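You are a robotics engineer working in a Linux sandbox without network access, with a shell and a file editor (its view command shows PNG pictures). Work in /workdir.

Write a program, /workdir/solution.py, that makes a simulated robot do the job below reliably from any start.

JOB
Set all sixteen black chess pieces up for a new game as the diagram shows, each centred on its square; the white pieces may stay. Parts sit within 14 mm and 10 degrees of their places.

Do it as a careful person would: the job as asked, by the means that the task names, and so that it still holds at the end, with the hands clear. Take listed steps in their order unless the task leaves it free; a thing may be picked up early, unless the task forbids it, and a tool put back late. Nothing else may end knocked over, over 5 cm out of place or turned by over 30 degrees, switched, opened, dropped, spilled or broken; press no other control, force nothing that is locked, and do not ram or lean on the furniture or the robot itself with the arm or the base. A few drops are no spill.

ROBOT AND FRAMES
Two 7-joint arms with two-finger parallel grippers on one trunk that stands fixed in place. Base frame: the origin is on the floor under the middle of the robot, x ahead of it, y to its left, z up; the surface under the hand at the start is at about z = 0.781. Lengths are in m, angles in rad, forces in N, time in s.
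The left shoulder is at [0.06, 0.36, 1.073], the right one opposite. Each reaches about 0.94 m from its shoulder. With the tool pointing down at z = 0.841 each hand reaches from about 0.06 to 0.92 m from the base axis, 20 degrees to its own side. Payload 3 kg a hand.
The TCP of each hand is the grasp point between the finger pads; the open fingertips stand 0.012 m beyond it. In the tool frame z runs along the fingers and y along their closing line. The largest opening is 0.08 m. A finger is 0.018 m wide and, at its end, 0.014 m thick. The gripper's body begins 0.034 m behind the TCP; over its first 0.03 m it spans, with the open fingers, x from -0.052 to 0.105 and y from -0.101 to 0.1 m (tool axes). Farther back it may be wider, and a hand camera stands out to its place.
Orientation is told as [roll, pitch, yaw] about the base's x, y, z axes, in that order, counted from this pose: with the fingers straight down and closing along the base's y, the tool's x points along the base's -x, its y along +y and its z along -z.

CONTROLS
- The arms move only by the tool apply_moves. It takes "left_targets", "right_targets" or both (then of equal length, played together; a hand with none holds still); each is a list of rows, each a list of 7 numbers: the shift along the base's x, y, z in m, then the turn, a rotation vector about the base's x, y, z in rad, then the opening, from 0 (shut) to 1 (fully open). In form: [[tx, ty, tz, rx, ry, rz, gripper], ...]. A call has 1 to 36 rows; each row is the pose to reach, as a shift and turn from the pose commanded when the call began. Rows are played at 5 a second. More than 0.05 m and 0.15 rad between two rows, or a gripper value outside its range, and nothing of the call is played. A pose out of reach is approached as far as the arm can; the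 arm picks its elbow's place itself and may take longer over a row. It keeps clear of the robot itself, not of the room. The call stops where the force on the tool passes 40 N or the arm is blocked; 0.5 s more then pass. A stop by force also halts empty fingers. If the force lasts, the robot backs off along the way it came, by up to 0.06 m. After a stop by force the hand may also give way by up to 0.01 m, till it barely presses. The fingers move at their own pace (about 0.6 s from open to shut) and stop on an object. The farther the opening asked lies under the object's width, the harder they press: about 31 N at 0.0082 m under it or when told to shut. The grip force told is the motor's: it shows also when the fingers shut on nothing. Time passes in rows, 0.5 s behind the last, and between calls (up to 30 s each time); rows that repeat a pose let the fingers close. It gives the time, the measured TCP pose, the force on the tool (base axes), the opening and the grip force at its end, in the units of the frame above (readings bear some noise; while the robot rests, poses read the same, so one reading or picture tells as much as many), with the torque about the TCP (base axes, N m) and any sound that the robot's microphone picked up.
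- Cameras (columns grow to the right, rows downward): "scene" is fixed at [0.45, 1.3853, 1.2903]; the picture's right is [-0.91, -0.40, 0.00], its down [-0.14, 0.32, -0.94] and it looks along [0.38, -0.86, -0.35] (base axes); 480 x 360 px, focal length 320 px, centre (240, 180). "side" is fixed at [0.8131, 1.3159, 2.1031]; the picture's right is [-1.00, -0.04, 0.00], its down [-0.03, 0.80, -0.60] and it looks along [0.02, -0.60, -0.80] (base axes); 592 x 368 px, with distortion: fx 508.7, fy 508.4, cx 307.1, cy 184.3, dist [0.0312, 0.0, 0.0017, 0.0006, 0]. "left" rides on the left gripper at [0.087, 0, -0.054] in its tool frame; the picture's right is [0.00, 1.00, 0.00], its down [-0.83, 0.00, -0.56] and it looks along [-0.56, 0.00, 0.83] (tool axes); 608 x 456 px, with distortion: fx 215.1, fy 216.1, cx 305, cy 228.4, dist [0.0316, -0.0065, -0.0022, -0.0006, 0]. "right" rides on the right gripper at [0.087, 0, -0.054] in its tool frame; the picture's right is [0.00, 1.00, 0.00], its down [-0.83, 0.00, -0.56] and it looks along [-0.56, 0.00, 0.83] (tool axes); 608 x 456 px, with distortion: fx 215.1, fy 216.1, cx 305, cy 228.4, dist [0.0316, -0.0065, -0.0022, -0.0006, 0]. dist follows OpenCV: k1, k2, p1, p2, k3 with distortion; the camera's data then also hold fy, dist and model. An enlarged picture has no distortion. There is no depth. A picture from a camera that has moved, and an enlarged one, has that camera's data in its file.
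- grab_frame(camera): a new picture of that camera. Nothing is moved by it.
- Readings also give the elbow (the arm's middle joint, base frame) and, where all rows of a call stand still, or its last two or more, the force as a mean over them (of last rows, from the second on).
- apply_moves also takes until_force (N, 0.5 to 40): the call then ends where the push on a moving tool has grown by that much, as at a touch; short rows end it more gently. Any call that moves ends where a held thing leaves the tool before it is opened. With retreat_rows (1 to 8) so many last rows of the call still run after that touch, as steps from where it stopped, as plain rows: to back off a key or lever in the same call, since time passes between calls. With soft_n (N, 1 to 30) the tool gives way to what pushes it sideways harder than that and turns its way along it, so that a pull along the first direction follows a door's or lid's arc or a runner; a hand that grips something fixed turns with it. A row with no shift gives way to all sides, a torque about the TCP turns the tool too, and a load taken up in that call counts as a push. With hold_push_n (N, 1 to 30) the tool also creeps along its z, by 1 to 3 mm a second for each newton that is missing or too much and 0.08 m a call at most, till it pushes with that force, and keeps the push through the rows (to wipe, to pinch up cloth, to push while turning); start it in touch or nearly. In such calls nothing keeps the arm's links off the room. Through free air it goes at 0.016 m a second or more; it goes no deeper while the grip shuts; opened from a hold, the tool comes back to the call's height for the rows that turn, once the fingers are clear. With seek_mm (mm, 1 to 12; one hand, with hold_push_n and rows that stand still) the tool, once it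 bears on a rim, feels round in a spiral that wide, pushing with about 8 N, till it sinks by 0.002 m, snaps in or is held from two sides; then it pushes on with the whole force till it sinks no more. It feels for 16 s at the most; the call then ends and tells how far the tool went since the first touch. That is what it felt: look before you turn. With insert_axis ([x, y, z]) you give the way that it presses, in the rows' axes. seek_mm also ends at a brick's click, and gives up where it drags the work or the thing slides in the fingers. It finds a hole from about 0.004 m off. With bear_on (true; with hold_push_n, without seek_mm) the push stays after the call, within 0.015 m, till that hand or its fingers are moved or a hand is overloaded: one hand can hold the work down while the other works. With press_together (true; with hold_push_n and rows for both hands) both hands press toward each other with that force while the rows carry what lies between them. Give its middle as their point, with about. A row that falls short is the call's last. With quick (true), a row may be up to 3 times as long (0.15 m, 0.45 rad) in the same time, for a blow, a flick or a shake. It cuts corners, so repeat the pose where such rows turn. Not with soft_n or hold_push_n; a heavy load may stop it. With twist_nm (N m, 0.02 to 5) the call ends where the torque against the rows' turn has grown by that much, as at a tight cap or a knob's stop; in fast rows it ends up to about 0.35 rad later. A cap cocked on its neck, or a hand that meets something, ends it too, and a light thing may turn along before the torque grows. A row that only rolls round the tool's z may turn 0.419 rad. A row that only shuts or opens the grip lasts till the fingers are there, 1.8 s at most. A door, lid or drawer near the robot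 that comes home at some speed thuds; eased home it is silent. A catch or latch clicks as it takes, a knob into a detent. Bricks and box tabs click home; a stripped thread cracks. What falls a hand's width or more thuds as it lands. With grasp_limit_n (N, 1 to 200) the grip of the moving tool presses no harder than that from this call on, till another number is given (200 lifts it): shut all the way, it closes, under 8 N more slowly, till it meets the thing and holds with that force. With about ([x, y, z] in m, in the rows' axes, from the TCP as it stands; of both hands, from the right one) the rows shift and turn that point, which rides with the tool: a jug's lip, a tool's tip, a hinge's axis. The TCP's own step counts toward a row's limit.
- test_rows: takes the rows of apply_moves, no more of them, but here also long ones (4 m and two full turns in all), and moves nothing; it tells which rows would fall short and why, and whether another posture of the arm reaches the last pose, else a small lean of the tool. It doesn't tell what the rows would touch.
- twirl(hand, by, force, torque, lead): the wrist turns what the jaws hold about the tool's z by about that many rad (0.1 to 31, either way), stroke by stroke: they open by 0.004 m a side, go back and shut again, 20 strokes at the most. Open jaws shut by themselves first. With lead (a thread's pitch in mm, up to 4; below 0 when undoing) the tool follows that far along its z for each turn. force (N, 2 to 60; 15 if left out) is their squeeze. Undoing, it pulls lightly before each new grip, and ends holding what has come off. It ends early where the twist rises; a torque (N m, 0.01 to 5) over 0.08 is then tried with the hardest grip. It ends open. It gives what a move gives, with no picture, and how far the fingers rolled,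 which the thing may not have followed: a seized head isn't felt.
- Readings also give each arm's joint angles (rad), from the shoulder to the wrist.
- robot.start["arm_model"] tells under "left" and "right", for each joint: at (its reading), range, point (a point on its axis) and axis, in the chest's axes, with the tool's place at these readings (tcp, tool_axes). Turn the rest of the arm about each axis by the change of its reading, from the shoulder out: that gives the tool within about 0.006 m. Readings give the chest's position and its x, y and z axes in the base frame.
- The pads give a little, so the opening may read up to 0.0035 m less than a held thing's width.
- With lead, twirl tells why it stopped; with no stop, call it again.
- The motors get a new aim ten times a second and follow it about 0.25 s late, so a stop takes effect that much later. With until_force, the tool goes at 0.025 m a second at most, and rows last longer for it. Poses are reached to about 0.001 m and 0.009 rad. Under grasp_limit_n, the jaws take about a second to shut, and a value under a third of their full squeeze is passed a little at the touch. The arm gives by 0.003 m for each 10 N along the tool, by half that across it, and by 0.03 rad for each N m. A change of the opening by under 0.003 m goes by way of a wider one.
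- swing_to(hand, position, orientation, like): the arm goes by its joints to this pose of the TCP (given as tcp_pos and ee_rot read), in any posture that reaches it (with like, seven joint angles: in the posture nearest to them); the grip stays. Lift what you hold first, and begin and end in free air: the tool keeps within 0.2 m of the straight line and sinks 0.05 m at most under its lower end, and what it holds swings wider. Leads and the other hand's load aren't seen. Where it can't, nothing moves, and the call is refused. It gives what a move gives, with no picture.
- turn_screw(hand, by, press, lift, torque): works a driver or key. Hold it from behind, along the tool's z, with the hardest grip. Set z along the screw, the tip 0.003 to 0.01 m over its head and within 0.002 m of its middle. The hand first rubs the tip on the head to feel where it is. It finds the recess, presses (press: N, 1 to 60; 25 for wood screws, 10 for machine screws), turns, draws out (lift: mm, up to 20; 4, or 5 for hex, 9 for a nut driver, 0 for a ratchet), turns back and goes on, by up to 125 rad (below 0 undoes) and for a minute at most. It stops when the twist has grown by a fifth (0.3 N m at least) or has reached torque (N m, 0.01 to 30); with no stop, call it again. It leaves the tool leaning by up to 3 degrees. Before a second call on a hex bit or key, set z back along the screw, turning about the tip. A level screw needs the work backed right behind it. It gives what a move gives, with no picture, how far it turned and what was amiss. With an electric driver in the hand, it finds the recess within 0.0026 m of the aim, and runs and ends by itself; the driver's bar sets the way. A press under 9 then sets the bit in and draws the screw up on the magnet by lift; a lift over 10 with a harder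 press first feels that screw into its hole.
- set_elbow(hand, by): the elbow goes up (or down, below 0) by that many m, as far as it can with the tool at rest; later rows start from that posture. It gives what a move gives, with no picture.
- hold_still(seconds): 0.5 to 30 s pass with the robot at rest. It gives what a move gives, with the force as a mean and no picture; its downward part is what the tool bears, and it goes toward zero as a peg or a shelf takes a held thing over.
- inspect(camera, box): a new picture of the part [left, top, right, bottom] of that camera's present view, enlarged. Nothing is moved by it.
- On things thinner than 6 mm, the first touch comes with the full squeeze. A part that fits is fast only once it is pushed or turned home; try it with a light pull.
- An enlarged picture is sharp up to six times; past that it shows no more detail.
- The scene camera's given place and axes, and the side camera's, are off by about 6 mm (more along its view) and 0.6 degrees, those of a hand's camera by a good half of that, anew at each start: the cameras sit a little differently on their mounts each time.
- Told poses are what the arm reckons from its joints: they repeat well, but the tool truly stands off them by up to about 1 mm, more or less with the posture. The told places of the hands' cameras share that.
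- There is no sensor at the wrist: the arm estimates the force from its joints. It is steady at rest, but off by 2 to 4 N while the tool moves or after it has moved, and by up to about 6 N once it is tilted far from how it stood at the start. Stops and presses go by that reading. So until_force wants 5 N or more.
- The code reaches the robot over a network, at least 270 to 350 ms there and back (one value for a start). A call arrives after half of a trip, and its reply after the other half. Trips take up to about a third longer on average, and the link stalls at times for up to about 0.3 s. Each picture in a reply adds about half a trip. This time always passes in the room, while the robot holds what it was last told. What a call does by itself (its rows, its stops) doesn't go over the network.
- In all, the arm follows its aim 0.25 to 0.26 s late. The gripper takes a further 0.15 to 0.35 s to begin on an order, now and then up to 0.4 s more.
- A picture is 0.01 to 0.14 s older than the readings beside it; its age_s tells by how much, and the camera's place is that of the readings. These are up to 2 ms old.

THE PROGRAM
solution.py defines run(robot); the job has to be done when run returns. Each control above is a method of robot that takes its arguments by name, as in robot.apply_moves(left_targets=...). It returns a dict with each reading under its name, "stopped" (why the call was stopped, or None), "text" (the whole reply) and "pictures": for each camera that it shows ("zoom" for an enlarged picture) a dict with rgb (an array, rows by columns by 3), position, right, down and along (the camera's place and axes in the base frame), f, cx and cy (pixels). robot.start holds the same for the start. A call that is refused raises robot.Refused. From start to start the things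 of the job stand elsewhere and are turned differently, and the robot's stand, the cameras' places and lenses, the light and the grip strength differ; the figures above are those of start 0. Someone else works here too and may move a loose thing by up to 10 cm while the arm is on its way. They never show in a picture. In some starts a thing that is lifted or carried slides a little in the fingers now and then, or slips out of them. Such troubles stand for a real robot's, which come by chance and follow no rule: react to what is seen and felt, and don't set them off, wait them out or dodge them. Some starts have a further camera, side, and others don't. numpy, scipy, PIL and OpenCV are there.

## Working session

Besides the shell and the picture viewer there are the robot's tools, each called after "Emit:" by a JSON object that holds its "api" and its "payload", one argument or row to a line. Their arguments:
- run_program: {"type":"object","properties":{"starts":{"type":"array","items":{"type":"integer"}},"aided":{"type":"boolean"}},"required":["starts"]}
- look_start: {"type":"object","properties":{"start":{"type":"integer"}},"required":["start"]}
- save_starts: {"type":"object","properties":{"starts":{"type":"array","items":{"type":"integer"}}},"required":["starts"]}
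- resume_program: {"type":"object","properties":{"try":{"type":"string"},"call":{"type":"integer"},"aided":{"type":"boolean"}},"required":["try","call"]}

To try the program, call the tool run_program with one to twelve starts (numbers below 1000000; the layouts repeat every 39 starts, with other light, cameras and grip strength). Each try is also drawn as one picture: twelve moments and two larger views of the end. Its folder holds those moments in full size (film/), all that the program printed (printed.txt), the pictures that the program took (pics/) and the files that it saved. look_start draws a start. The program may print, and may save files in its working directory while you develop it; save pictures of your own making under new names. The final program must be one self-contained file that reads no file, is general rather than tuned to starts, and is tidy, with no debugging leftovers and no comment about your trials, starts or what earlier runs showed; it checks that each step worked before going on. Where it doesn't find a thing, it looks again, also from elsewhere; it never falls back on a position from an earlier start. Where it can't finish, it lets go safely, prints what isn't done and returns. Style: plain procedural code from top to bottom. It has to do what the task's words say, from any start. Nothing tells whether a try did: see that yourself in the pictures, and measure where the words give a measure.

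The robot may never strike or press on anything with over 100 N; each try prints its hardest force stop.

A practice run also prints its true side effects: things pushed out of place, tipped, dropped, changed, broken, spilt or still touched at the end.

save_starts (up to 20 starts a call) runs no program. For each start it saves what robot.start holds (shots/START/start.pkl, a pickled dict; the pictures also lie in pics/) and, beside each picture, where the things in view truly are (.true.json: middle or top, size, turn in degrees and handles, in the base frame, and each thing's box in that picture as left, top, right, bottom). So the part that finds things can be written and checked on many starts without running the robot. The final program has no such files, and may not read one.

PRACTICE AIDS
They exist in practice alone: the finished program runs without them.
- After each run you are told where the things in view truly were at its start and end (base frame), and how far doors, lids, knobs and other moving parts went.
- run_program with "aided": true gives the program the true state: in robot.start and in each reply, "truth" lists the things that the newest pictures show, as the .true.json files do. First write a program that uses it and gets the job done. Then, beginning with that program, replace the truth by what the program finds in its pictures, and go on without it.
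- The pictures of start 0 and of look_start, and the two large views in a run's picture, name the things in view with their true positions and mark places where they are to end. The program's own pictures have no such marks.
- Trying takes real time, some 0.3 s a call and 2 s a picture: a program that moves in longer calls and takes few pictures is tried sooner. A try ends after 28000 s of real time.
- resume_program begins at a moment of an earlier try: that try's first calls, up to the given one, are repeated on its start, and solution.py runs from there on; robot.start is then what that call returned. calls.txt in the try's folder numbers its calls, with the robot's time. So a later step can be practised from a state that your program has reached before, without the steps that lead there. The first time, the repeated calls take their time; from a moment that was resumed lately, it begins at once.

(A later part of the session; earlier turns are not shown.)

```bash
cd /workdir; cat src/b_calib.py src/c_shapes.py src/e_arm.py; cat devtail.py q11.py
```

```text
def hole_points():
    rank, file, offset = np.meshgrid(np.arange(8), np.arange(8), (-HOLE_STEP, 0, HOLE_STEP))
    return np.c_[((rank - 3.5) * PITCH + offset).ravel(), ((file - 3.5) * PITCH).ravel(), np.zeros(rank.size)]


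def dot_response(view):
    level = log_brightness(view)
    response = cv2.GaussianBlur(level, (0, 0), 3.5) - cv2.GaussianBlur(level, (0, 0), 1.2)
    around = cv2.morphologyEx(cv2.GaussianBlur(level, (0, 0), 1.2), cv2.MORPH_CLOSE, np.ones((9, 9)))
    alone = cv2.dilate(around, np.ones((5, 5))) - cv2.erode(around, np.ones((5, 5))) < 0.25
    return np.where(view["free"] & alone, response, 0).astype(np.float32)


def find_dots(response):
    """Sub-pixel places of the small dark dots in a picture."""
    peaks = (response == cv2.dilate(response, np.ones((5, 5)))) & (response > 0.035)
    peaks[:2] = peaks[-2:] = peaks[:, :2] = peaks[:, -2:] = False
    v, u = np.nonzero(peaks)
    middle = response[v, u]
    shifts = [0.5 * (a - b) / (a + b - 2 * middle - 1e-9)
              for a, b in ((response[v, u - 1], response[v, u + 1]), (response[v - 1, u], response[v + 1, u]))]
    return np.c_[u + shifts[0], v + shifts[1]]


def match_holes(view, board):
    """Pairs of a hole of the board and its dot in the picture, found by sliding the hole pattern."""
    holes = hole_points()
    response = dot_response(view)
    dots = find_dots(response)
    if len(dots) < 12:
        return holes[:0], dots[:0]
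    steps = np.arange(-0.013, 0.0131, 0.001)
    trials = np.array(list(itertools.product(steps, steps, [0.0])))
    soft = cv2.dilate(np.minimum(response, 0.1), np.ones((3, 3)))
    best = (-np.inf, None)
    for lift in (-0.008, -0.004, 0.0, 0.004, 0.008):
        points = to_base(board, holes)[None] + trials[:, None] + lift * UP
        scores = sample(soft, project(view, points)[0]).sum(1)
        if scores.max() > best[0]:
            best = (scores.max(), points[np.argmax(scores)])
    distance, index = cKDTree(dots).query(project(view, best[1])[0])
    near = distance < 2.5
    return holes[near], dots[index[near]]


def calibrate(job, views):
    """Fit the board's pose and both cameras' mount errors to the holes in the views; tells whether they fit well."""

    def unpack(x):
        return np.array([x[0], x[1], PLATE_Z + BOARD_STEP, x[2]]), dict(zip(HANDS, x[3:].reshape(2, 6)))

    def misfit(x, pairs):
        board, mounts = unpack(x)
        parts = [(project(view, to_base(board, holes), camera_of(view, mounts[view["hand"]]))[0] - dots).ravel()
                 for view, (holes, dots) in zip(views, pairs)]
        return np.concatenate(parts + [x[3:] / np.tile([0.003] * 3 + [0.006] * 3, 2)])

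    x = np.r_[job["board"][[0, 1, 3]], job["mount"]["right"], job["mount"]["left"]]
    for _ in range(2):
        pairs = [match_holes(view, job["board"]) for view in views]
        x = least_squares(misfit, x, args=(pairs,), loss="soft_l1", f_scale=0.7, x_scale="jac").x
        job["board"], job["mount"] = unpack(x)
        for view in views:
            view["camera"] = camera_of(view, job["mount"][view["hand"]])
    errors = np.abs(misfit(x, pairs)[:-12])
    return len(errors) >= 300 and np.median(errors) < 0.8


# Each turned shape is a stack of convex parts, listed as (height, radius) in mm.
PROFILES = {
    "pawn": [[(0, 12.5), (6, 12.5), (9, 10.5), (11.5, 6.8)], [(11.5, 6.8), (16, 4.3)], [(16, 4.3), (26, 2.6)],
             [(25.5, 4), (27, 7.4), (29.5, 3)], [(30, 3), (32.5, 5.7), (37, 7.2), (41.5, 5.5), (44, 1.5)]],
    "rook": [[(0, 14), (6, 14), (10, 12), (15, 9.5)], [(15, 8.4), (40, 6.5)], [(39, 6.5), (42, 8.7), (53, 10)]],
    "knight": [[(0, 14.5), (5, 14.5), (12, 11.5)]],
    "bishop": [[(0, 14), (6, 14), (10, 12), (15, 9.5), (18, 7)], [(18, 7), (25, 4.8), (34, 4)],
               [(33.5, 5), (35, 9.8), (37.5, 5.3)], [(37, 4.6), (44, 6.5), (49, 7.2), (54, 5.8), (60, 2.4)],
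               [(60, 2.4), (63, 3.4), (66, 1.5)]],
    "queen": [[(0, 16), (7, 16), (11, 13.5), (15, 10.7), (19, 8)], [(19, 8), (27, 5.3)], [(27, 5.3), (45, 4)],
              [(44, 5), (46, 10.6), (49, 6.3)], [(49, 6), (60, 5.6)], [(58, 5.4), (68, 8.8), (72, 2.5)],
              [(72, 2.3), (74, 2.6), (76, 1.5)]],
    "king": [[(0, 16.5), (8, 16.5), (12, 14), (17, 11.3), (21, 8.5)], [(21, 8.5), (30, 5.6)], [(30, 5.6), (50, 4.4)],
             [(49, 5), (51, 11.2), (54, 6.6)], [(54, 6.2), (63, 5.6)], [(62, 5.5), (72, 8.8), (75.5, 3.5)],
             [(75, 2), (81, 3.5), (86, 2)]],
}
# The knight's body faces +x; its convex parts are listed as (x, height, half thickness) in mm.
KNIGHT_BODY = [
    [(-9.5, 11, 6.5), (-3.5, 17, 11), (12.5, 15, 11.5), (12.5, 19, 11), (-12, 15.5, 8.5), (-13.5, 25, 6),
     (-12, 33, 5.5), (1, 35, 6), (-4, 29, 7.5)],
    [(-13.5, 30, 4.5), (6.5, 35, 7), (-12, 39, 5), (-7, 52, 5.2), (-4, 55, 6), (2.5, 58.5, 6), (4, 58, 5.5)],
    [(1, 38, 7.5), (5, 51.5, 6.3), (10, 46, 5.5), (16, 42, 3.5), (17.5, 37, 5), (14, 33, 5.5)],
]
KINDS = tuple(PROFILES)
# Where a piece is gripped, measured from its foot: when it stands and when it lies.
GRIP_HEIGHT = {"pawn": (0.035, 0.034), "rook": (0.049, 0.048), "knight": (0.050, 0.040),
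               "bishop": (0.054, 0.050), "queen": (0.069, 0.066), "king": (0.073, 0.070)}
BACK_RANK = ("rook", "knight", "bishop", "queen", "king", "bishop", "knight", "rook")
FULL_SET = BACK_RANK + ("pawn",) * 8


def rings(profile, count):
    angles = np.arange(count) * 2 * np.pi / count
    return np.array([(r * np.cos(a), r * np.sin(a), h) for h, r in profile for a in angles]) / 1000


def build_shape(kind):
    """Corner points of the convex parts, and a cloud of surface points, in the piece's own frame."""
    parts = [rings(profile, 14) for profile in PROFILES[kind]]
    cloud = []
    for profile in PROFILES[kind]:
        heights, radii = np.array(profile).T
        levels = np.union1d(heights, np.arange(heights[0], heights[-1], 3.0))
        cloud.append(rings(zip(levels, np.interp(levels, heights, radii)), 24))
    if kind == "knight":
        for body in KNIGHT_BODY:
            part = np.array([(x, s * t, h) for x, h, t in body for s in (1, -1)]) / 1000
            parts.append(part)
            cloud += [(share * part[:, None] + (1 - share) * part).reshape(-1, 3) for share in (0.1, 0.25, 0.4, 0.5)]
    points = np.vstack(parts)
    return {"points": points, "splits": np.cumsum([len(p) for p in parts])[:-1], "cloud": np.vstack(cloud),
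            "height": points[:, 2].max(), "radius": PROFILES[kind][0][0][1] / 1000}


SHAPES = {kind: build_shape(kind) for kind in KINDS}


def surface_z(board, place):
    """Height of what lies under a point: the board, the plate or the table."""
    reach = np.abs(to_board(board, place)[..., :2]).max(-1)
    return board[2] - np.where(reach < BOARD_HALF, 0.0, np.where(reach < PLATE_HALF, BOARD_STEP, TABLE_DROP))


def on_label(x, y):
    """Whether board-frame places are on the strip of tape at the plate's front edge."""
    return (np.abs(x + 0.272) < 0.016) & (np.abs(y) < 0.06)


def piece_axes(heading, tilt, spin):
    """Axes of a piece that is spun about its own axis, then tipped toward a heading."""
    ch, sh, ct, st, cs, ss = (f(a) for a in (heading, tilt, spin) for f in (np.cos, np.sin))
    return (np.array([[ch, -sh, 0], [sh, ch, 0], [0, 0, 1]]) @ np.array([[ct, 0, st], [0, 1, 0], [-st, 0, ct]])
            @ np.array([[cs, -ss, 0], [ss, cs, 0], [0, 0, 1]]))


def make_piece(kind, colour, foot, heading=0.0, tilt=0.0, spin=0.0):
    return {"kind": kind, "colour": colour, "foot": np.array(foot, float), "axes": piece_axes(heading, tilt, spin)}


def piece_points(piece, which="cloud"):
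    return piece["foot"] + SHAPES[piece["kind"]][which] @ piece["axes"].T


def piece_middle(piece):
    return piece["foot"] + piece["axes"][:, 2] * SHAPES[piece["kind"]]["height"] / 2


def tilt_of(piece):
    return np.arccos(np.clip(piece["axes"][2, 2], -1, 1))


def is_lying(piece):
    return tilt_of(piece) > 0.7


def is_upright(piece):
    return tilt_of(piece) < 0.25


def silhouette(view, piece):
    """The window of the picture that a piece covers and its mask there; None if it is out of view."""
    pixels, depth = project(view, piece_points(piece, "points"))
    height, width = view["free"].shape
    left, top = np.maximum(pixels.min(0).astype(int) - 1, 0)
    right, bottom = np.minimum(pixels.max(0).astype(int) + 3, (width, height))
    if right <= left or bottom <= top or depth.min() < 0.02:
        return None
    mask = np.zeros((bottom - top, right - left), np.uint8)
    corners = np.round((pixels - (left, top)) * 16).astype(np.int32)
    edges = (0, *SHAPES[piece["kind"]]["splits"], len(corners))
    for first, last in zip(edges, edges[1:]):
        cv2.fillConvexPoly(mask, cv2.convexHull(corners[first:last]), 1, cv2.LINE_8, 4)
    return (slice(top, bottom), slice(left, right)), mask


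def cover(view, pieces):
    """Mask of the pixels that any of the pieces covers."""
    covered = np.zeros(view["free"].shape, np.uint8)
    for piece in pieces:
        shown = silhouette(view, piece)
        if shown:
            covered[shown[0]] |= shown[1]
    return covered


def unit(vectors):
    return vectors / np.maximum(np.linalg.norm(vectors, axis=-1, keepdims=True), 1e-9)


def dot(a, b):
    return (a * b).sum(-1)


def across(vectors, directions):
    return unit(vectors - dot(vectors, directions)[..., None] * directions)


def bearing(hand, place):
    return np.arctan2(place[..., 1] - SIDE[hand] * SHOULDER[1], place[..., 0] - SHOULDER[0])


def hand_pose(job, hand):
    """The hand's present pose as (x, y, z, yaw, lean), with the yaw wound as the last joint is."""
    place, axes = tool_pose(job, hand)
    rough = bearing(hand, place) + SIDE[hand] * job["reading"][hand + "_joint angles"][6]
    yaw = np.arctan2(-axes[0, 1], axes[1, 1])
    return np.array([*place, rough + wrapped(yaw - rough), np.arctan2(-axes[2, 0], -axes[2, 2])])


def arm_posture(hand, poses):
    """For poses (x, y, z, yaw, lean) with the elbow up: the wrist's place, its reach and the last three joints."""
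    shoulder = SHOULDER * (1, SIDE[hand], 1)
    axes = tool_axes(poses[..., 3], poses[..., 4])
    fingers = axes[..., 2]
    flange = poses[..., :3] - FLANGE_LENGTH * fingers
    offset = across(flange - shoulder, fingers)
    for _ in range(6):
        wrist = flange - WRIST_OFFSET * offset
        stretch = np.linalg.norm(wrist - shoulder, axis=-1)
        cosine = (stretch ** 2 + FOREARM ** 2 - UPPER_ARM ** 2) / (2 * stretch * FOREARM)
        dip = (np.arccos(np.clip(cosine, -1, 1)) + FOREARM_BEND)[..., None]
        outward = unit(wrist - shoulder)
        forearm = np.cos(dip) * outward + np.sin(dip) * across(-UP, outward)
        offset = across(forearm, fingers)
    roll = np.arccos(np.clip(dot(unit(np.cross(UP, outward)), unit(np.cross(forearm, fingers))), -1, 1))
    bend = np.arccos(np.clip(dot(forearm, fingers), -1, 1))
    rough = SIDE[hand] * (poses[..., 3] - bearing(hand, poses))
    twist = np.arctan2(-SIDE[hand] * dot(offset, axes[..., 1]), -dot(offset, axes[..., 0]))
    return wrist, stretch, roll, bend, rough + wrapped(twist - rough)


def ramp(value, easy, limit):
    """0 up to the easy value, rising to 1 at the limit, and endless past it."""
    share = np.maximum((value - easy) / (limit - easy), 0)
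    return np.where(share > 1, np.inf, share ** 2)


def strain(hand, poses, terrain):
    """How awkward poses are for an arm; endless where it can't take them or its wrist would come too low."""
    wrist, stretch, roll, bend, twist = arm_posture(hand, poses)
    room = wrist[..., 2] - look_up(terrain["wide"], wrist[..., 0], wrist[..., 1]) - 0.05 * np.sin(roll)
    return (2 * ramp(stretch, 0.67, 0.712) + ramp(roll, 0.7, 1.7) + 2 * ramp(bend, 0.8, 0.35)
            + ramp(twist, 1.0, 1.85) + ramp(twist, -2.5, -3.4) + ramp(room, 0.11, 0.075))


# ---- development logging (never in the final file) ----
import pickle as _pk, time as _tm
np.set_printoptions(suppress=True, linewidth=220, precision=3)
_OUT = []
_print = print
def _say(*a): _OUT.append(" ".join(map(str, a)))
_LOG = {"views": [], "surveys": []}
def _wrap(name):
    def deco(f):
        g = globals()[name]
        globals()[name] = lambda *a, **k: f(g, *a, **k)
    return deco
def _b(job, p): return (to_board(job["board"], p[:3]) * 1000).round(1).tolist()
def _pc(job, p): return f"{p['colour'][0]}{p['kind']} {_b(job, p['foot'])} tilt {np.degrees(tilt_of(p)):.0f}" + (f" az {np.degrees(azimuth(p['axes'][:, 2 if tilt_of(p) > .1 else 0])):.0f}" if p['kind'] == 'knight' or tilt_of(p) > .1 else "")
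def _t(job): return f"[{job['reading']['t']:.0f}s #{_LOG.get('n', 0)}]"
@_wrap("take_view")
def _(g, job, hand, *a):
    v = g(job, hand, *a)
    _LOG["views"].append(dict(view={k: (cv2.imencode('.png', x)[1] if k == 'rgb' else np.packbits(x) if k == 'free' else x) for k, x in v.items()}, board=job["board"].copy(), mount={h: m.copy() for h, m in job["mount"].items()}, pieces=[dict(p) for p in job["pieces"]], gap=finger_gap(job, hand), t=job['reading']['t'], truth=_LOG.get('truth')))
    return v
@_wrap("survey")
def _(g, job, *a):
    n = len(_LOG["views"]); t = _tm.process_time(); r = g(job, *a)
    _LOG["surveys"].append((n, len(_LOG["views"])))
    _say(_t(job), "SURVEY", r, f"views {n}..", "board", job["board"], f"cpu {_tm.process_time() - t:.0f}", "black", sum(p['colour'] == 'black' for p in job['pieces']), "todo", len(unplaced(job)))
    _say("    " + " | ".join(_pc(job, p) for p in job["pieces"]))
    _say("    q", [np.round(job["reading"][h + "_joint angles"], 2) for h in HANDS])
    return r
@_wrap("carry_out")
def _(g, job, m):
    d = np.degrees
    _say(_t(job), f"MOVE {_pc(job, m['piece'])} {m['goal']} {m['hand']} -> {_b(job, m['spot'])[:2]} yaw {d(m['take'][3]):.0f}>{d(m['put'][3]):.0f} lean {d(m['take'][4]):.0f}>{d(m['put'][4]):.0f} cost {m['cost']:.1f}")
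    r = g(job, m)
    if not r: _say(_t(job), "  FAILED")
    return r
def _true(job, piece):
    T = _LOG.get("truth")
    if not T: return ""
    T = T["things"] if isinstance(T, dict) else T
    t = min(T, key=lambda t: np.linalg.norm(np.array(t["centre"]) - piece_middle(piece)))
    return f" TRUE {t['name']} d {((piece_middle(piece) - t['centre']) * 1000).round(1)} yaw {t['yaw']} tilt {t['tilt']}"
@_wrap("look")
def _(g, job, hand):
    v = _LOG["last"] = g(job, hand); return v
@_wrap("confirm")
def _(g, job, hand, piece):
    b = dict(piece); r = g(job, hand, piece); view = _LOG.pop("last"); maps = unexplained([view], others(job, piece), clue_for(piece))
    _say(f"    confirm v{len(_LOG['views']) - 1} {r} shift {((piece['foot'] - b['foot']) * 1000).round(1)[:2]} purity {purity([view], maps, piece):.2f} stray {stray_area(view, job['pieces']):.0f}", _pc(job, piece), _true(job, piece))
    return r
@_wrap("pick_up")
def _(g, job, m, take):
    r = g(job, m, take); h = m["hand"]; e = hand_pose(job, h) - take
    _say(f"    pick {r is not None} err {(e[:3] * 1000).round(1)} {np.degrees(e[3:]).round(1)} gap {finger_gap(job, h) * 1000:.1f} exp {np.ptp(grip_span(in_frame(m['piece'], *frame_of(take)))) * 1000:.1f} F {job['reading'][h + '_force']} q {np.round(job['reading'][h + '_joint angles'], 2)}")
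    return r
@_wrap("command")
def _(g, job, name, **k):
    h = k.get("hand"); q = h and np.round(job["reading"][h + "_joint angles"], 2); r = g(job, name, **k)
    if name == "swing_to": _say(_t(job), "    SWING", r, h, q, np.round(job["reading"][h + "_joint angles"], 2))
    elif not r and name == "apply_moves": _say(_t(job), "    STOP", str(job["reading"]["stopped"])[:110])
    return r
@_wrap("let_go")
def _(g, job, h, *a):
    p = hand_pose(job, h)
    _say(f"    letgo at {_b(job, p)} {np.degrees(p[3:]).round(1)} gap {finger_gap(job, h) * 1000:.1f} F {job['reading'][h + '_force']} q {np.round(job['reading'][h + '_joint angles'], 2)}")
    return g(job, h, *a)
@_wrap("travel")
def _(g, job, hand, poses, gap, *a, **k):
    r = g(job, hand, poses, gap, *a, **k); R = job["reading"]
    if not r or np.linalg.norm(R[hand + '_force']) > 9:
        _say(_t(job), "    travel", r, hand, "stopped", R["stopped"], "at", hand_pose(job, hand), "goal", poses[-1], "gap", finger_gap(job, hand), "F", R[hand + "_force"], "q", np.round(R[hand + "_joint angles"], 2), "|", [l for l in R["text"].splitlines() if "sound" in l or "short" in l])
    return r
class _Count:
    def __init__(self, robot): self._r = robot
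    def __getattr__(self, n):
        x = getattr(self._r, n)
        if n in ("start", "Refused"): return x
        def f(*a, **k):
            _LOG["n"] = _LOG.get("n", 0) + 1
            r = x(*a, **k)
            for h in HANDS:
                if h + "_elbow" in r: _LOG["elbow"] = min(_LOG.get("elbow", 9), r[h + "_elbow"][2]); _LOG["flip"] = _LOG.get("flip", 0) + (abs(r[h + "_joint angles"][0]) > 1.8)
            if r.get("truth"): _LOG["truth"] = r["truth"]
            s = [l for l in r.get("text", "").splitlines() if "sound" in l.lower()]
            if s: _say("    SOUND", _LOG["n"], s)
            return r
        return f
@_wrap("run")
def _(g, robot):
    try: g(_Count(robot))
    finally:
        _pk.dump(_LOG, open("log.pkl", "wb")); open("dev.txt", "w").write("\n".join(_OUT) + "\n")
        print("surveys", len(_LOG["surveys"]), "moves", sum(" MOVE " in l for l in _OUT), "failed", sum("FAILED" in l for l in _OUT), "sounds", sum("SOUND" in l for l in _OUT), "stops", sum("travel False" in l for l in _OUT), "elbow", _LOG.get("elbow"), "swings", sum("SWING" in l for l in _OUT))
_run = run
def run(robot): _run(robot)
from dv import *
exec(src('a','b','c','d','e','f'))
np.set_printoptions(suppress=True,linewidth=200,precision=3)
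from tr import load
def state(name,i):
    L=runlog(globals(),name); e=L['views'][i]
    return {'board':e['board'],'ground':bare_ground(e['board']),'pieces':e['pieces'],'failures':[],'set aside':[],'working':'right','reading':load(0),'mount':e['mount']},L
if __name__=='__main__':
  for name in ('012_start10','012_start14'):
    l=[x for x in open(f'runs/{name}/dev.txt') if x.startswith('    b')][-1]; print([x for x in l.split('|') if '-41.0' in x or '-27.' in x or '-2' in x.split(',')[2][:4]])
```

```bash
cd /workdir; cat src/d_detect.py; cat ed.py; diff src_v4/c_shapes.py src/c_shapes.py
```

```text
def ground_points(view, board, drop):
    """Board-frame x and y, and the depth, of what each pixel shows on a level plane below the board's top."""
    place, axes = view["camera"]
    height, width = view["free"].shape
    v, u = np.mgrid[:height, :width].astype(np.float32)
    rays = np.stack([(u - view["cx"]) / view["fx"], (v - view["cy"]) / view["fy"], np.ones_like(u)], -1)
    rays = rays @ (axes @ turn(UP, board[3]))
    eye = to_board(board, place)
    length = (eye[2] + drop) / np.maximum(-rays[..., 2], 1e-3)
    return eye[0] + length * rays[..., 0], eye[1] + length * rays[..., 1], length


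def against_backdrop(levels, mask):
    """Log colours relative to a smooth backdrop, fitted to the lighter of the masked pixels."""
    height, width = mask.shape
    v, u = np.mgrid[-1:1:height * 1j, -1:1:width * 1j].astype(np.float32)
    terms = np.stack([u ** i * v ** j for i in range(4) for j in range(4 - i)], -1)
    rows, values = terms[::4, ::4][mask[::4, ::4]], levels[::4, ::4][mask[::4, ::4]]
    keep = values.mean(1) > np.percentile(values.mean(1), 70) - 0.5
    for limit in (0.25, 0.15, 0.08, 0.06):
        weights = np.linalg.lstsq(rows[keep], values[keep], rcond=1e-4)[0]
        keep = (values - rows @ weights).mean(1) > -limit
    return levels - terms @ weights


def table_evidence(view, board, off_plate):
    """How much each pixel of the table before the plate and to its right speaks for a fallen black piece."""
    x, y, _ = ground_points(view, board, TABLE_DROP)
    distance = np.maximum(-x, -y) - PLATE_HALF
    table = (view["free"] & off_plate & (distance > 0.006)
             & (x > FREE_TABLE[0]) & (x < FREE_TABLE[1]) & (y > FREE_TABLE[2]) & (y < FREE_TABLE[3]))
    level = cv2.GaussianBlur(log_brightness(view), (0, 0), 1.5)
    bare = table
    for _ in range(3):
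        share, total = (cv2.blur(image.astype(np.float32), (81, 81)) for image in (bare, bare * level))
        darkness = total / (share + 1e-4) - level
        bare = table & (darkness < 0.1)
    for step, side in itertools.product(range(2, 15), (x < y, x >= y)):
        strip = table & side & (distance // 0.003 == step)
        darkness[strip] -= np.median(darkness[strip]) if strip.any() else 0
    return np.where(table, np.clip((darkness - 0.15) / 0.1, -1, 1), 0).astype(np.float32)


def add_evidence(view, board):
    """Per clue, how much each pixel speaks for a piece (+1) or for bare ground (-1); 0 where it can't tell."""
    top = np.maximum(*np.abs(ground_points(view, board, 0.0)[:2]))
    x, y, depth = ground_points(view, board, BOARD_STEP)
    view["pixel areas"] = (1000 * depth / view["fx"]) ** 2
    low = np.maximum(np.abs(x), np.abs(y))
    plywood = view["free"] & (low < PLATE_HALF - 0.003)
    view["fallen"] = table_evidence(view, board, low > PLATE_HALF + 0.003)
    view["black"], view["white"] = np.zeros((2, *plywood.shape), np.float32)
    if plywood.sum() < 4000:
        return
    colours = against_backdrop(np.log(cv2.GaussianBlur(view["rgb"].astype(np.float32), (0, 0), 0.8) + 2), plywood)
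    light = colours.mean(2)
    yellow = cv2.GaussianBlur((colours[..., 0] + 3 * colours[..., 1]) / 4 - colours[..., 2], (0, 0), 1.0)
    black = cv2.dilate(np.clip((-light - 5 * yellow - 1.35) / 0.4, -1, 1), np.ones((3, 3)))
    white = np.clip((yellow - 0.08 * light - 0.095) / 0.05, -1, 1)
    rim = (top > BOARD_HALF - 0.002) & (low < BOARD_HALF + 0.003)
    near_black = cv2.dilate((black > 0).astype(np.uint8), np.ones((5, 5))) > 0
    view["black"] = np.where(plywood & ~(rim & (black > 0)) & (white < 0.5), black, 0).astype(np.float32)
    view["white"] = np.where(plywood & ~rim & ~on_label(x, y) & ~near_black, white, 0).astype(np.float32)


def clue_for(piece):
    """The kind of evidence that shows a piece: its colour against the plywood, or its darkness against the table."""
    return "fallen" if piece_points(piece, "points")[:, 2].min() < PLATE_Z - 0.02 else piece["colour"]


def unexplained(views, pieces, clue):
    """The evidence of one kind that the given pieces don't account for."""
    return [view[clue] * (1 - cover(view, pieces)) for view in views]


def pixel_area(view, place):
    """Square millimetres that one pixel spans at a place."""
    return (1000 * (place - view["camera"][0]) @ view["camera"][1][2] / view["fx"]) ** 2


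def support(views, maps, piece, absolute=False):
    """The evidence under a piece's silhouettes, in square millimetres."""
    total = 0.0
    for view, evidence in zip(views, maps):
        shown = silhouette(view, piece)
        if shown:
            patch = evidence[shown[0]]
            weight = view.get("weight") or pixel_area(view, piece["foot"])
            total += weight * float(np.vdot(np.abs(patch) if absolute else patch, shown[1]))
    return total


def purity(views, maps, piece):
    return support(views, maps, piece) / (support(views, maps, piece, True) + 20)


def nudged(piece, way, amount):
    """The piece shifted along a base axis (0-2), turned about one (3-5) or spun about its own (6)."""
    if way < 3:
        return dict(piece, foot=piece["foot"] + amount * np.eye(3)[way])
    height = SHAPES[piece["kind"]]["height"]
    pivot = piece["foot"] + 0.35 * height * piece["axes"][:, 2]
    if way == 6:
        spin = turn(piece["axes"][:, 2], amount / 0.012)
    else:
        spin = turn(np.eye(3)[way - 3], amount / (0.45 * height))
    return dict(piece, foot=pivot + spin @ (piece["foot"] - pivot), axes=spin @ piece["axes"])


def refine(views, maps, piece, ways, steps=(0.003, 0.0015, 0.0007, 0.0003)):
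    """Climb to the pose with the most support; gives the piece and its support."""
    views = [dict(view, weight=pixel_area(view, piece["foot"])) for view in views]
    ways = [way for way in ways if way != 6 or piece["kind"] == "knight"]
    best = support(views, maps, piece)
    for step in steps:
        for _ in range(6):
            before = best
            for way in ways:
                for sign in (1, -1):
                    trial = nudged(piece, way, sign * step)
                    gain = support(views, maps, trial)
                    if gain > best:
                        piece, best = trial, gain
                        break
            if best == before:
                break
    return piece, best


def best_fit(fits):
    return max(fits, key=lambda fit: fit[1])


def standing_fits(views, maps, board, seed, colour):
    """For each kind, the upright pose near a place that best explains the evidence, with its support."""
    fits = {kind: [] for kind in KINDS}
    for level in np.unique(surface_z(board, seed + 0.01 * np.array([[1, 1, 0], [1, -1, 0], [-1, 1, 0], [-1, -1, 0]]))):
        foot = (*seed[:2], level)
        for kind in KINDS:
            spins = np.arange(8) * np.pi / 4 if kind == "knight" else [0.0]
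            trials = [make_piece(kind, colour, foot, spin=spin) for spin in spins]
            trials.sort(key=lambda trial: -support(views, maps, trial))
            fits[kind] += [refine(views, maps, trial, (0, 1, 6), (0.003, 0.0015)) for trial in trials[:3]]
            foot = fits["pawn"][-1][0]["foot"]
    return {kind: best_fit(fits[kind]) for kind in KINDS}


def refine_leaning(views, maps, board, piece, steps):
    """The best pose for a piece that is free to lean, with the rim of its base kept on the ground."""
    for step in steps:
        piece = refine(views, maps, piece, (0, 1, 3, 4, 6), (step,))[0]
        points = piece_points(piece, "points")
        piece = dict(piece, foot=piece["foot"] + (surface_z(board, points) - points[:, 2]).max() * UP)
    return piece, support(views, maps, piece)


def settled(board, piece):
    """A lying piece, tipped and lowered to where it comes to rest on what is under it."""
    hinge = np.cross(UP, piece["axes"][:, 2])
    weight = piece["foot"] + 0.3 * SHAPES[piece["kind"]]["height"] * piece["axes"][:, 2]
    tips = Rotation.from_rotvec(np.radians(np.arange(-15, 15.1))[:, None] * hinge).as_matrix()
    points = weight + (piece_points(piece)[::2] - weight) @ tips.transpose(0, 2, 1)
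    lifts = (surface_z(board, points) - points[..., 2]).max(1)
    best = np.argmin(lifts)
    return dict(piece, foot=weight + tips[best] @ (piece["foot"] - weight) + lifts[best] * UP,
                axes=tips[best] @ piece["axes"])


def lying_piece(board, kind, colour, place, along, heading, spin):
    """A piece on its side, with the point `along` its axis above the given place."""
    piece = make_piece(kind, colour, (0, 0, 0), heading, np.radians(97), spin)
    piece["foot"] = place - along * piece["axes"][:, 2]
    piece["foot"][2] += surface_z(board, place) - piece_points(piece, "points")[:, 2].min()
    return piece


def refine_lying(views, maps, board, piece, steps):
    for step in steps:
        piece = settled(board, refine(views, maps, piece, (0, 1, 5, 6), (step,))[0])
    return piece, support(views, maps, piece)


def free_fits(views, maps, board, seed, colour):
    """For each kind, the best pose near a place, be it upright or lying, with its support."""
    fits = standing_fits(views, maps, board, seed, colour)
    standing = max(gain for _, gain in fits.values())
    for kind in KINDS:
        spins = np.radians([0, 90, 180, 270]) if kind == "knight" else [0.0]
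        spots = (0.006, 0.45 * SHAPES[kind]["height"], 0.8 * SHAPES[kind]["height"])
        trials = [lying_piece(board, kind, colour, seed, along, heading, spin)
                  for along in spots for heading in np.arange(12) * np.pi / 6 for spin in spins]
        gains = np.array([support(views, maps, trial) for trial in trials])
        for index in np.argsort(-gains)[:3]:
            if gains[index] > 0.45 * standing:
                fit = refine_lying(views, maps, board, trials[index], (0.005, 0.0025, 0.0012))
                fits[kind] = best_fit([fits[kind], fit])
    return fits


def seed_places(views, maps, board, clue):
    """Places where the views agree that something of a piece is just above the ground, best first."""
    xs, ys = np.arange(*SEARCH_AREAS[clue][:2], 0.002), np.arange(*SEARCH_AREAS[clue][2:], 0.002)
    grid = to_base(board, np.stack([*np.meshgrid(xs, ys, indexing="ij"), np.zeros((len(xs), len(ys)))], -1))
    grid[..., 2] = surface_z(board, grid)
    votes = np.array([sample(evidence, project(view, grid + 0.007 * UP)[0]) for view, evidence in zip(views, maps)])
    score = cv2.GaussianBlur(votes.sum(0) / (np.abs(votes).sum(0) + 0.7), (0, 0), 2.5)
    peaks = (score == cv2.dilate(score, np.ones((9, 9)))) & (score > 0.15)
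    return grid[peaks][np.argsort(-score[peaks])]


def axis_points(piece):
    return piece["foot"] + np.linspace(0.005, SHAPES[piece["kind"]]["height"], 8)[:, None] * piece["axes"][:, 2]


def overlaps(piece, other):
    return np.linalg.norm(axis_points(piece)[:, None] - axis_points(other), axis=2).min() < 0.015


def find_pieces(views, board, clue, known, fits_at=free_fits):
    """The pieces that one kind of evidence shows besides the known ones, each with its fits by kind."""
    colour = "white" if clue == "white" else "black"
    found, tried = [], []
    for _ in range(2):
        maps = unexplained(views, known + [piece for piece, _ in found], clue)
        for seed in seed_places(views, maps, board, clue):
            if any(np.linalg.norm(seed - other) < 0.005 for other in tried):
                continue
            tried.append(seed)
            probe = make_piece("pawn", colour, seed)
            if support(views, maps, probe, True) < 400 or purity(views, maps, probe) < -0.35:
                continue
            fits = fits_at(views, maps, board, seed, colour)
            piece, gain = max(fits.values(), key=lambda fit: fit[1] * abs(purity(views, maps, fit[0])))
            if gain > 450 and purity(views, maps, piece) > 0.35 and not any(
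                    overlaps(piece, other) for other in known + [other for other, _ in found]):
                found.append((piece, fits))
                maps = [evidence * (1 - cover(view, [piece])) for view, evidence in zip(views, maps)]
    return found


def stood_up(board, piece):
    foot = (*piece["foot"][:2], surface_z(board, piece["foot"]))
    return make_piece(piece["kind"], piece["colour"], foot, spin=np.arctan2(piece["axes"][1, 0], piece["axes"][0, 0]))


def end_for_end(piece):
    middle, half_turn = piece_middle(piece), turn(UP, np.pi)
    return dict(piece, foot=middle + half_turn @ (piece["foot"] - middle), axes=half_turn @ piece["axes"])


def polished(views, maps, board, piece):
    """The best pose near a piece's; one that stands is only taken to lean where that fits clearly better."""
    spins = np.radians([0, 90, 180, 270]) if piece["kind"] == "knight" else [0.0]
    facings = [dict(piece, axes=piece["axes"] @ turn(UP, spin)) for spin in spins]
    if is_lying(piece):
        starts = [settled(board, start) for facing in facings for start in (facing, end_for_end(facing))]
        rough = best_fit(refine_lying(views, maps, board, start, (0.005, 0.0025)) for start in starts)[0]
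        return refine_lying(views, maps, board, rough, (0.0025, 0.0015, 0.0007))
    upright = [refine(views, maps, stood_up(board, facing), (0, 1, 6)) for facing in facings]
    straight = best_fit(upright)
    leaning = best_fit(refine_leaning(views, maps, board, start, (0.002, 0.0012, 0.0007)) for start, _ in upright)
    return leaning if leaning[1] > 1.04 * straight[1] and 0.1 < tilt_of(leaning[0]) < 0.6 else straight


def name_pieces(views, board, clue, known, found, slots):
    """The found pieces and their fits, given the kinds that are to be had in the way that suits the views best."""
    pieces = [piece for piece, _ in found]
    fits = []
    for index, (_, rough) in enumerate(found):
        maps = unexplained(views, known + pieces[:index] + pieces[index + 1:], clue)
        top = max(rough[kind][1] for kind in slots)
        fits.append({kind: polished(views, maps, board, piece) if gain > 0.6 * top and kind in slots
                     else (piece, support(views, maps, piece)) for kind, (piece, gain) in rough.items()})
    gains = np.array([[fit[kind][1] for kind in slots] for fit in fits]).reshape(len(fits), len(slots))
    return [(fits[i][slots[j]][0], fits[i]) for i, j in zip(*linear_sum_assignment(gains, maximize=True))]


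def outline_scores(view, neighbours, poses, zoom=3, play=6):
    """How well the outline of each pose lies on the picture's edges, when it may shift by a few fine pixels."""
    known = cv2.erode((unexplained([view], neighbours, "black")[0] != 0).astype(np.uint8), np.ones((3, 3)))
    brightness = np.exp(log_brightness(view))
    edges = cv2.Laplacian(cv2.GaussianBlur(brightness / np.median(brightness), (0, 0), 1.0), cv2.CV_32F) * known
    edges = cv2.resize(edges, None, fx=zoom, fy=zoom)
    fine = dict(view, free=edges, fx=view["fx"] * zoom, fy=view["fy"] * zoom,
                cx=(view["cx"] + 0.5) * zoom - 0.5, cy=(view["cy"] + 0.5) * zoom - 0.5)
    edges = np.pad(edges, play)
    scores = np.zeros(len(poses))
    for index, shown in enumerate(silhouette(fine, pose) for pose in poses):
        if shown:
            patch = edges[tuple(slice(side.start, side.stop + 2 * play) for side in shown[0])]
            scores[index] = cv2.matchTemplate(patch, shown[1].astype(np.float32), cv2.TM_CCORR).max()
    return scores


def with_facing(views, neighbours, knight):
    """A knight with its facing refined on the edges in the pictures."""
    spins = np.radians(np.linspace(-12, 12, 13))
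    for _ in range(2):
        poses = [dict(knight, axes=knight["axes"] @ turn(UP, spin)) for spin in spins]
        curve = np.polyfit(spins, sum(outline_scores(view, neighbours, poses) for view in views), 2)
        fine = np.linspace(spins[0], spins[-1], 97)
        knight = dict(knight, axes=knight["axes"] @ turn(UP, fine[np.argmax(np.polyval(curve, fine))]))
    return knight


def completed(views, board, found, fits_at):
    """The found black pieces and those that they leave unexplained; naming them can uncover a hidden one."""
    for _ in range(3):
        more = find_pieces(views, board, "black", [piece for piece, _ in found], fits_at)
        if not more:
            break
        found = name_pieces(views, board, "black", [], found + more, FULL_SET)
    return found


def explained(views, found):
    pieces = [piece for piece, _ in found]
    return sum(np.vdot(view["black"] * view["pixel areas"], cover(view, pieces)) for view in views)


def find_black_pieces(views, board):
    """The black pieces on the plate; where one seems to lie, upright ones close together are tried in its place."""
    found = completed(views, board, [], free_fits)
    for middle in [piece_middle(piece) for piece, _ in found if not is_upright(piece)]:
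        rest = [(piece, fits) for piece, fits in found if np.linalg.norm(piece_middle(piece) - middle) > 0.04]
        found = max(found, completed(views, board, rest, standing_fits), key=lambda option: explained(views, option))
    pieces = [piece for piece, _ in found]
    for piece in pieces:
        if piece["kind"] == "knight" and not is_lying(piece):
            piece.update(with_facing(views, [other for other in pieces if other is not piece], piece))
    return pieces


def find_fallen_pieces(views, board, known):
    """The black pieces on the table, of the kinds that the known ones lack."""
    lacking = list((Counter(FULL_SET) - Counter(piece["kind"] for piece in known)).elements())
    found = find_pieces(views, board, "fallen", known) if lacking else []
    return [piece for piece, _ in name_pieces(views, board, "fallen", known, found, lacking)]


def stray_area(view, pieces):
    """Size in square millimetres of the largest black patch that none of the pieces accounts for."""
    stray = (view["black"] > 0.9) & (cv2.dilate(cover(view, pieces), np.ones((15, 15))) == 0)
    stray = cv2.morphologyEx(stray.astype(np.uint8), cv2.MORPH_OPEN, np.ones((5, 5)))
    count, labels = cv2.connectedComponents(stray)
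    return max(np.bincount(labels.ravel(), view["pixel areas"].ravel())[1:count], default=0.0)
def sub(f,a,b):
    f='src/'+[n for n in __import__('os').listdir('src') if n[0]==f][0] if len(f)==1 else f
    s=open(f).read(); assert s.count(a)==1,(f,a,s.count(a)); open(f,'w').write(s.replace(a,b))
8c8
<     "knight": [[(0, 14.5), (7, 14.5), (11, 10.5)]],
---
>     "knight": [[(0, 14.5), (5, 14.5), (12, 11.5)]],
21,23c21,24
<     [(-10, 11, 6), (-5, 11, 10.5), (10, 11, 11), (13.5, 20, 10), (-12, 20, 8.5), (-14, 22, 5), (-13, 35, 6.5), (3, 36, 7)],
<     [(-13, 35, 6.5), (3, 36, 7), (-9, 48, 6.3), (-4, 55, 6), (1, 59, 5.5), (4, 58, 5.5), (6, 51, 6.3)],
<     [(2, 38, 7), (5, 52, 6.3), (17, 42, 4.5), (17.5, 36, 5), (13, 32, 5.5)],
---
>     [(-9.5, 11, 6.5), (-3.5, 17, 11), (12.5, 15, 11.5), (12.5, 19, 11), (-12, 15.5, 8.5), (-13.5, 25, 6),
>      (-12, 33, 5.5), (1, 35, 6), (-4, 29, 7.5)],
>     [(-13.5, 30, 4.5), (6.5, 35, 7), (-12, 39, 5), (-7, 52, 5.2), (-4, 55, 6), (2.5, 58.5, 6), (4, 58, 5.5)],
>     [(1, 38, 7.5), (5, 51.5, 6.3), (10, 46, 5.5), (16, 42, 3.5), (17.5, 37, 5), (14, 33, 5.5)],
```

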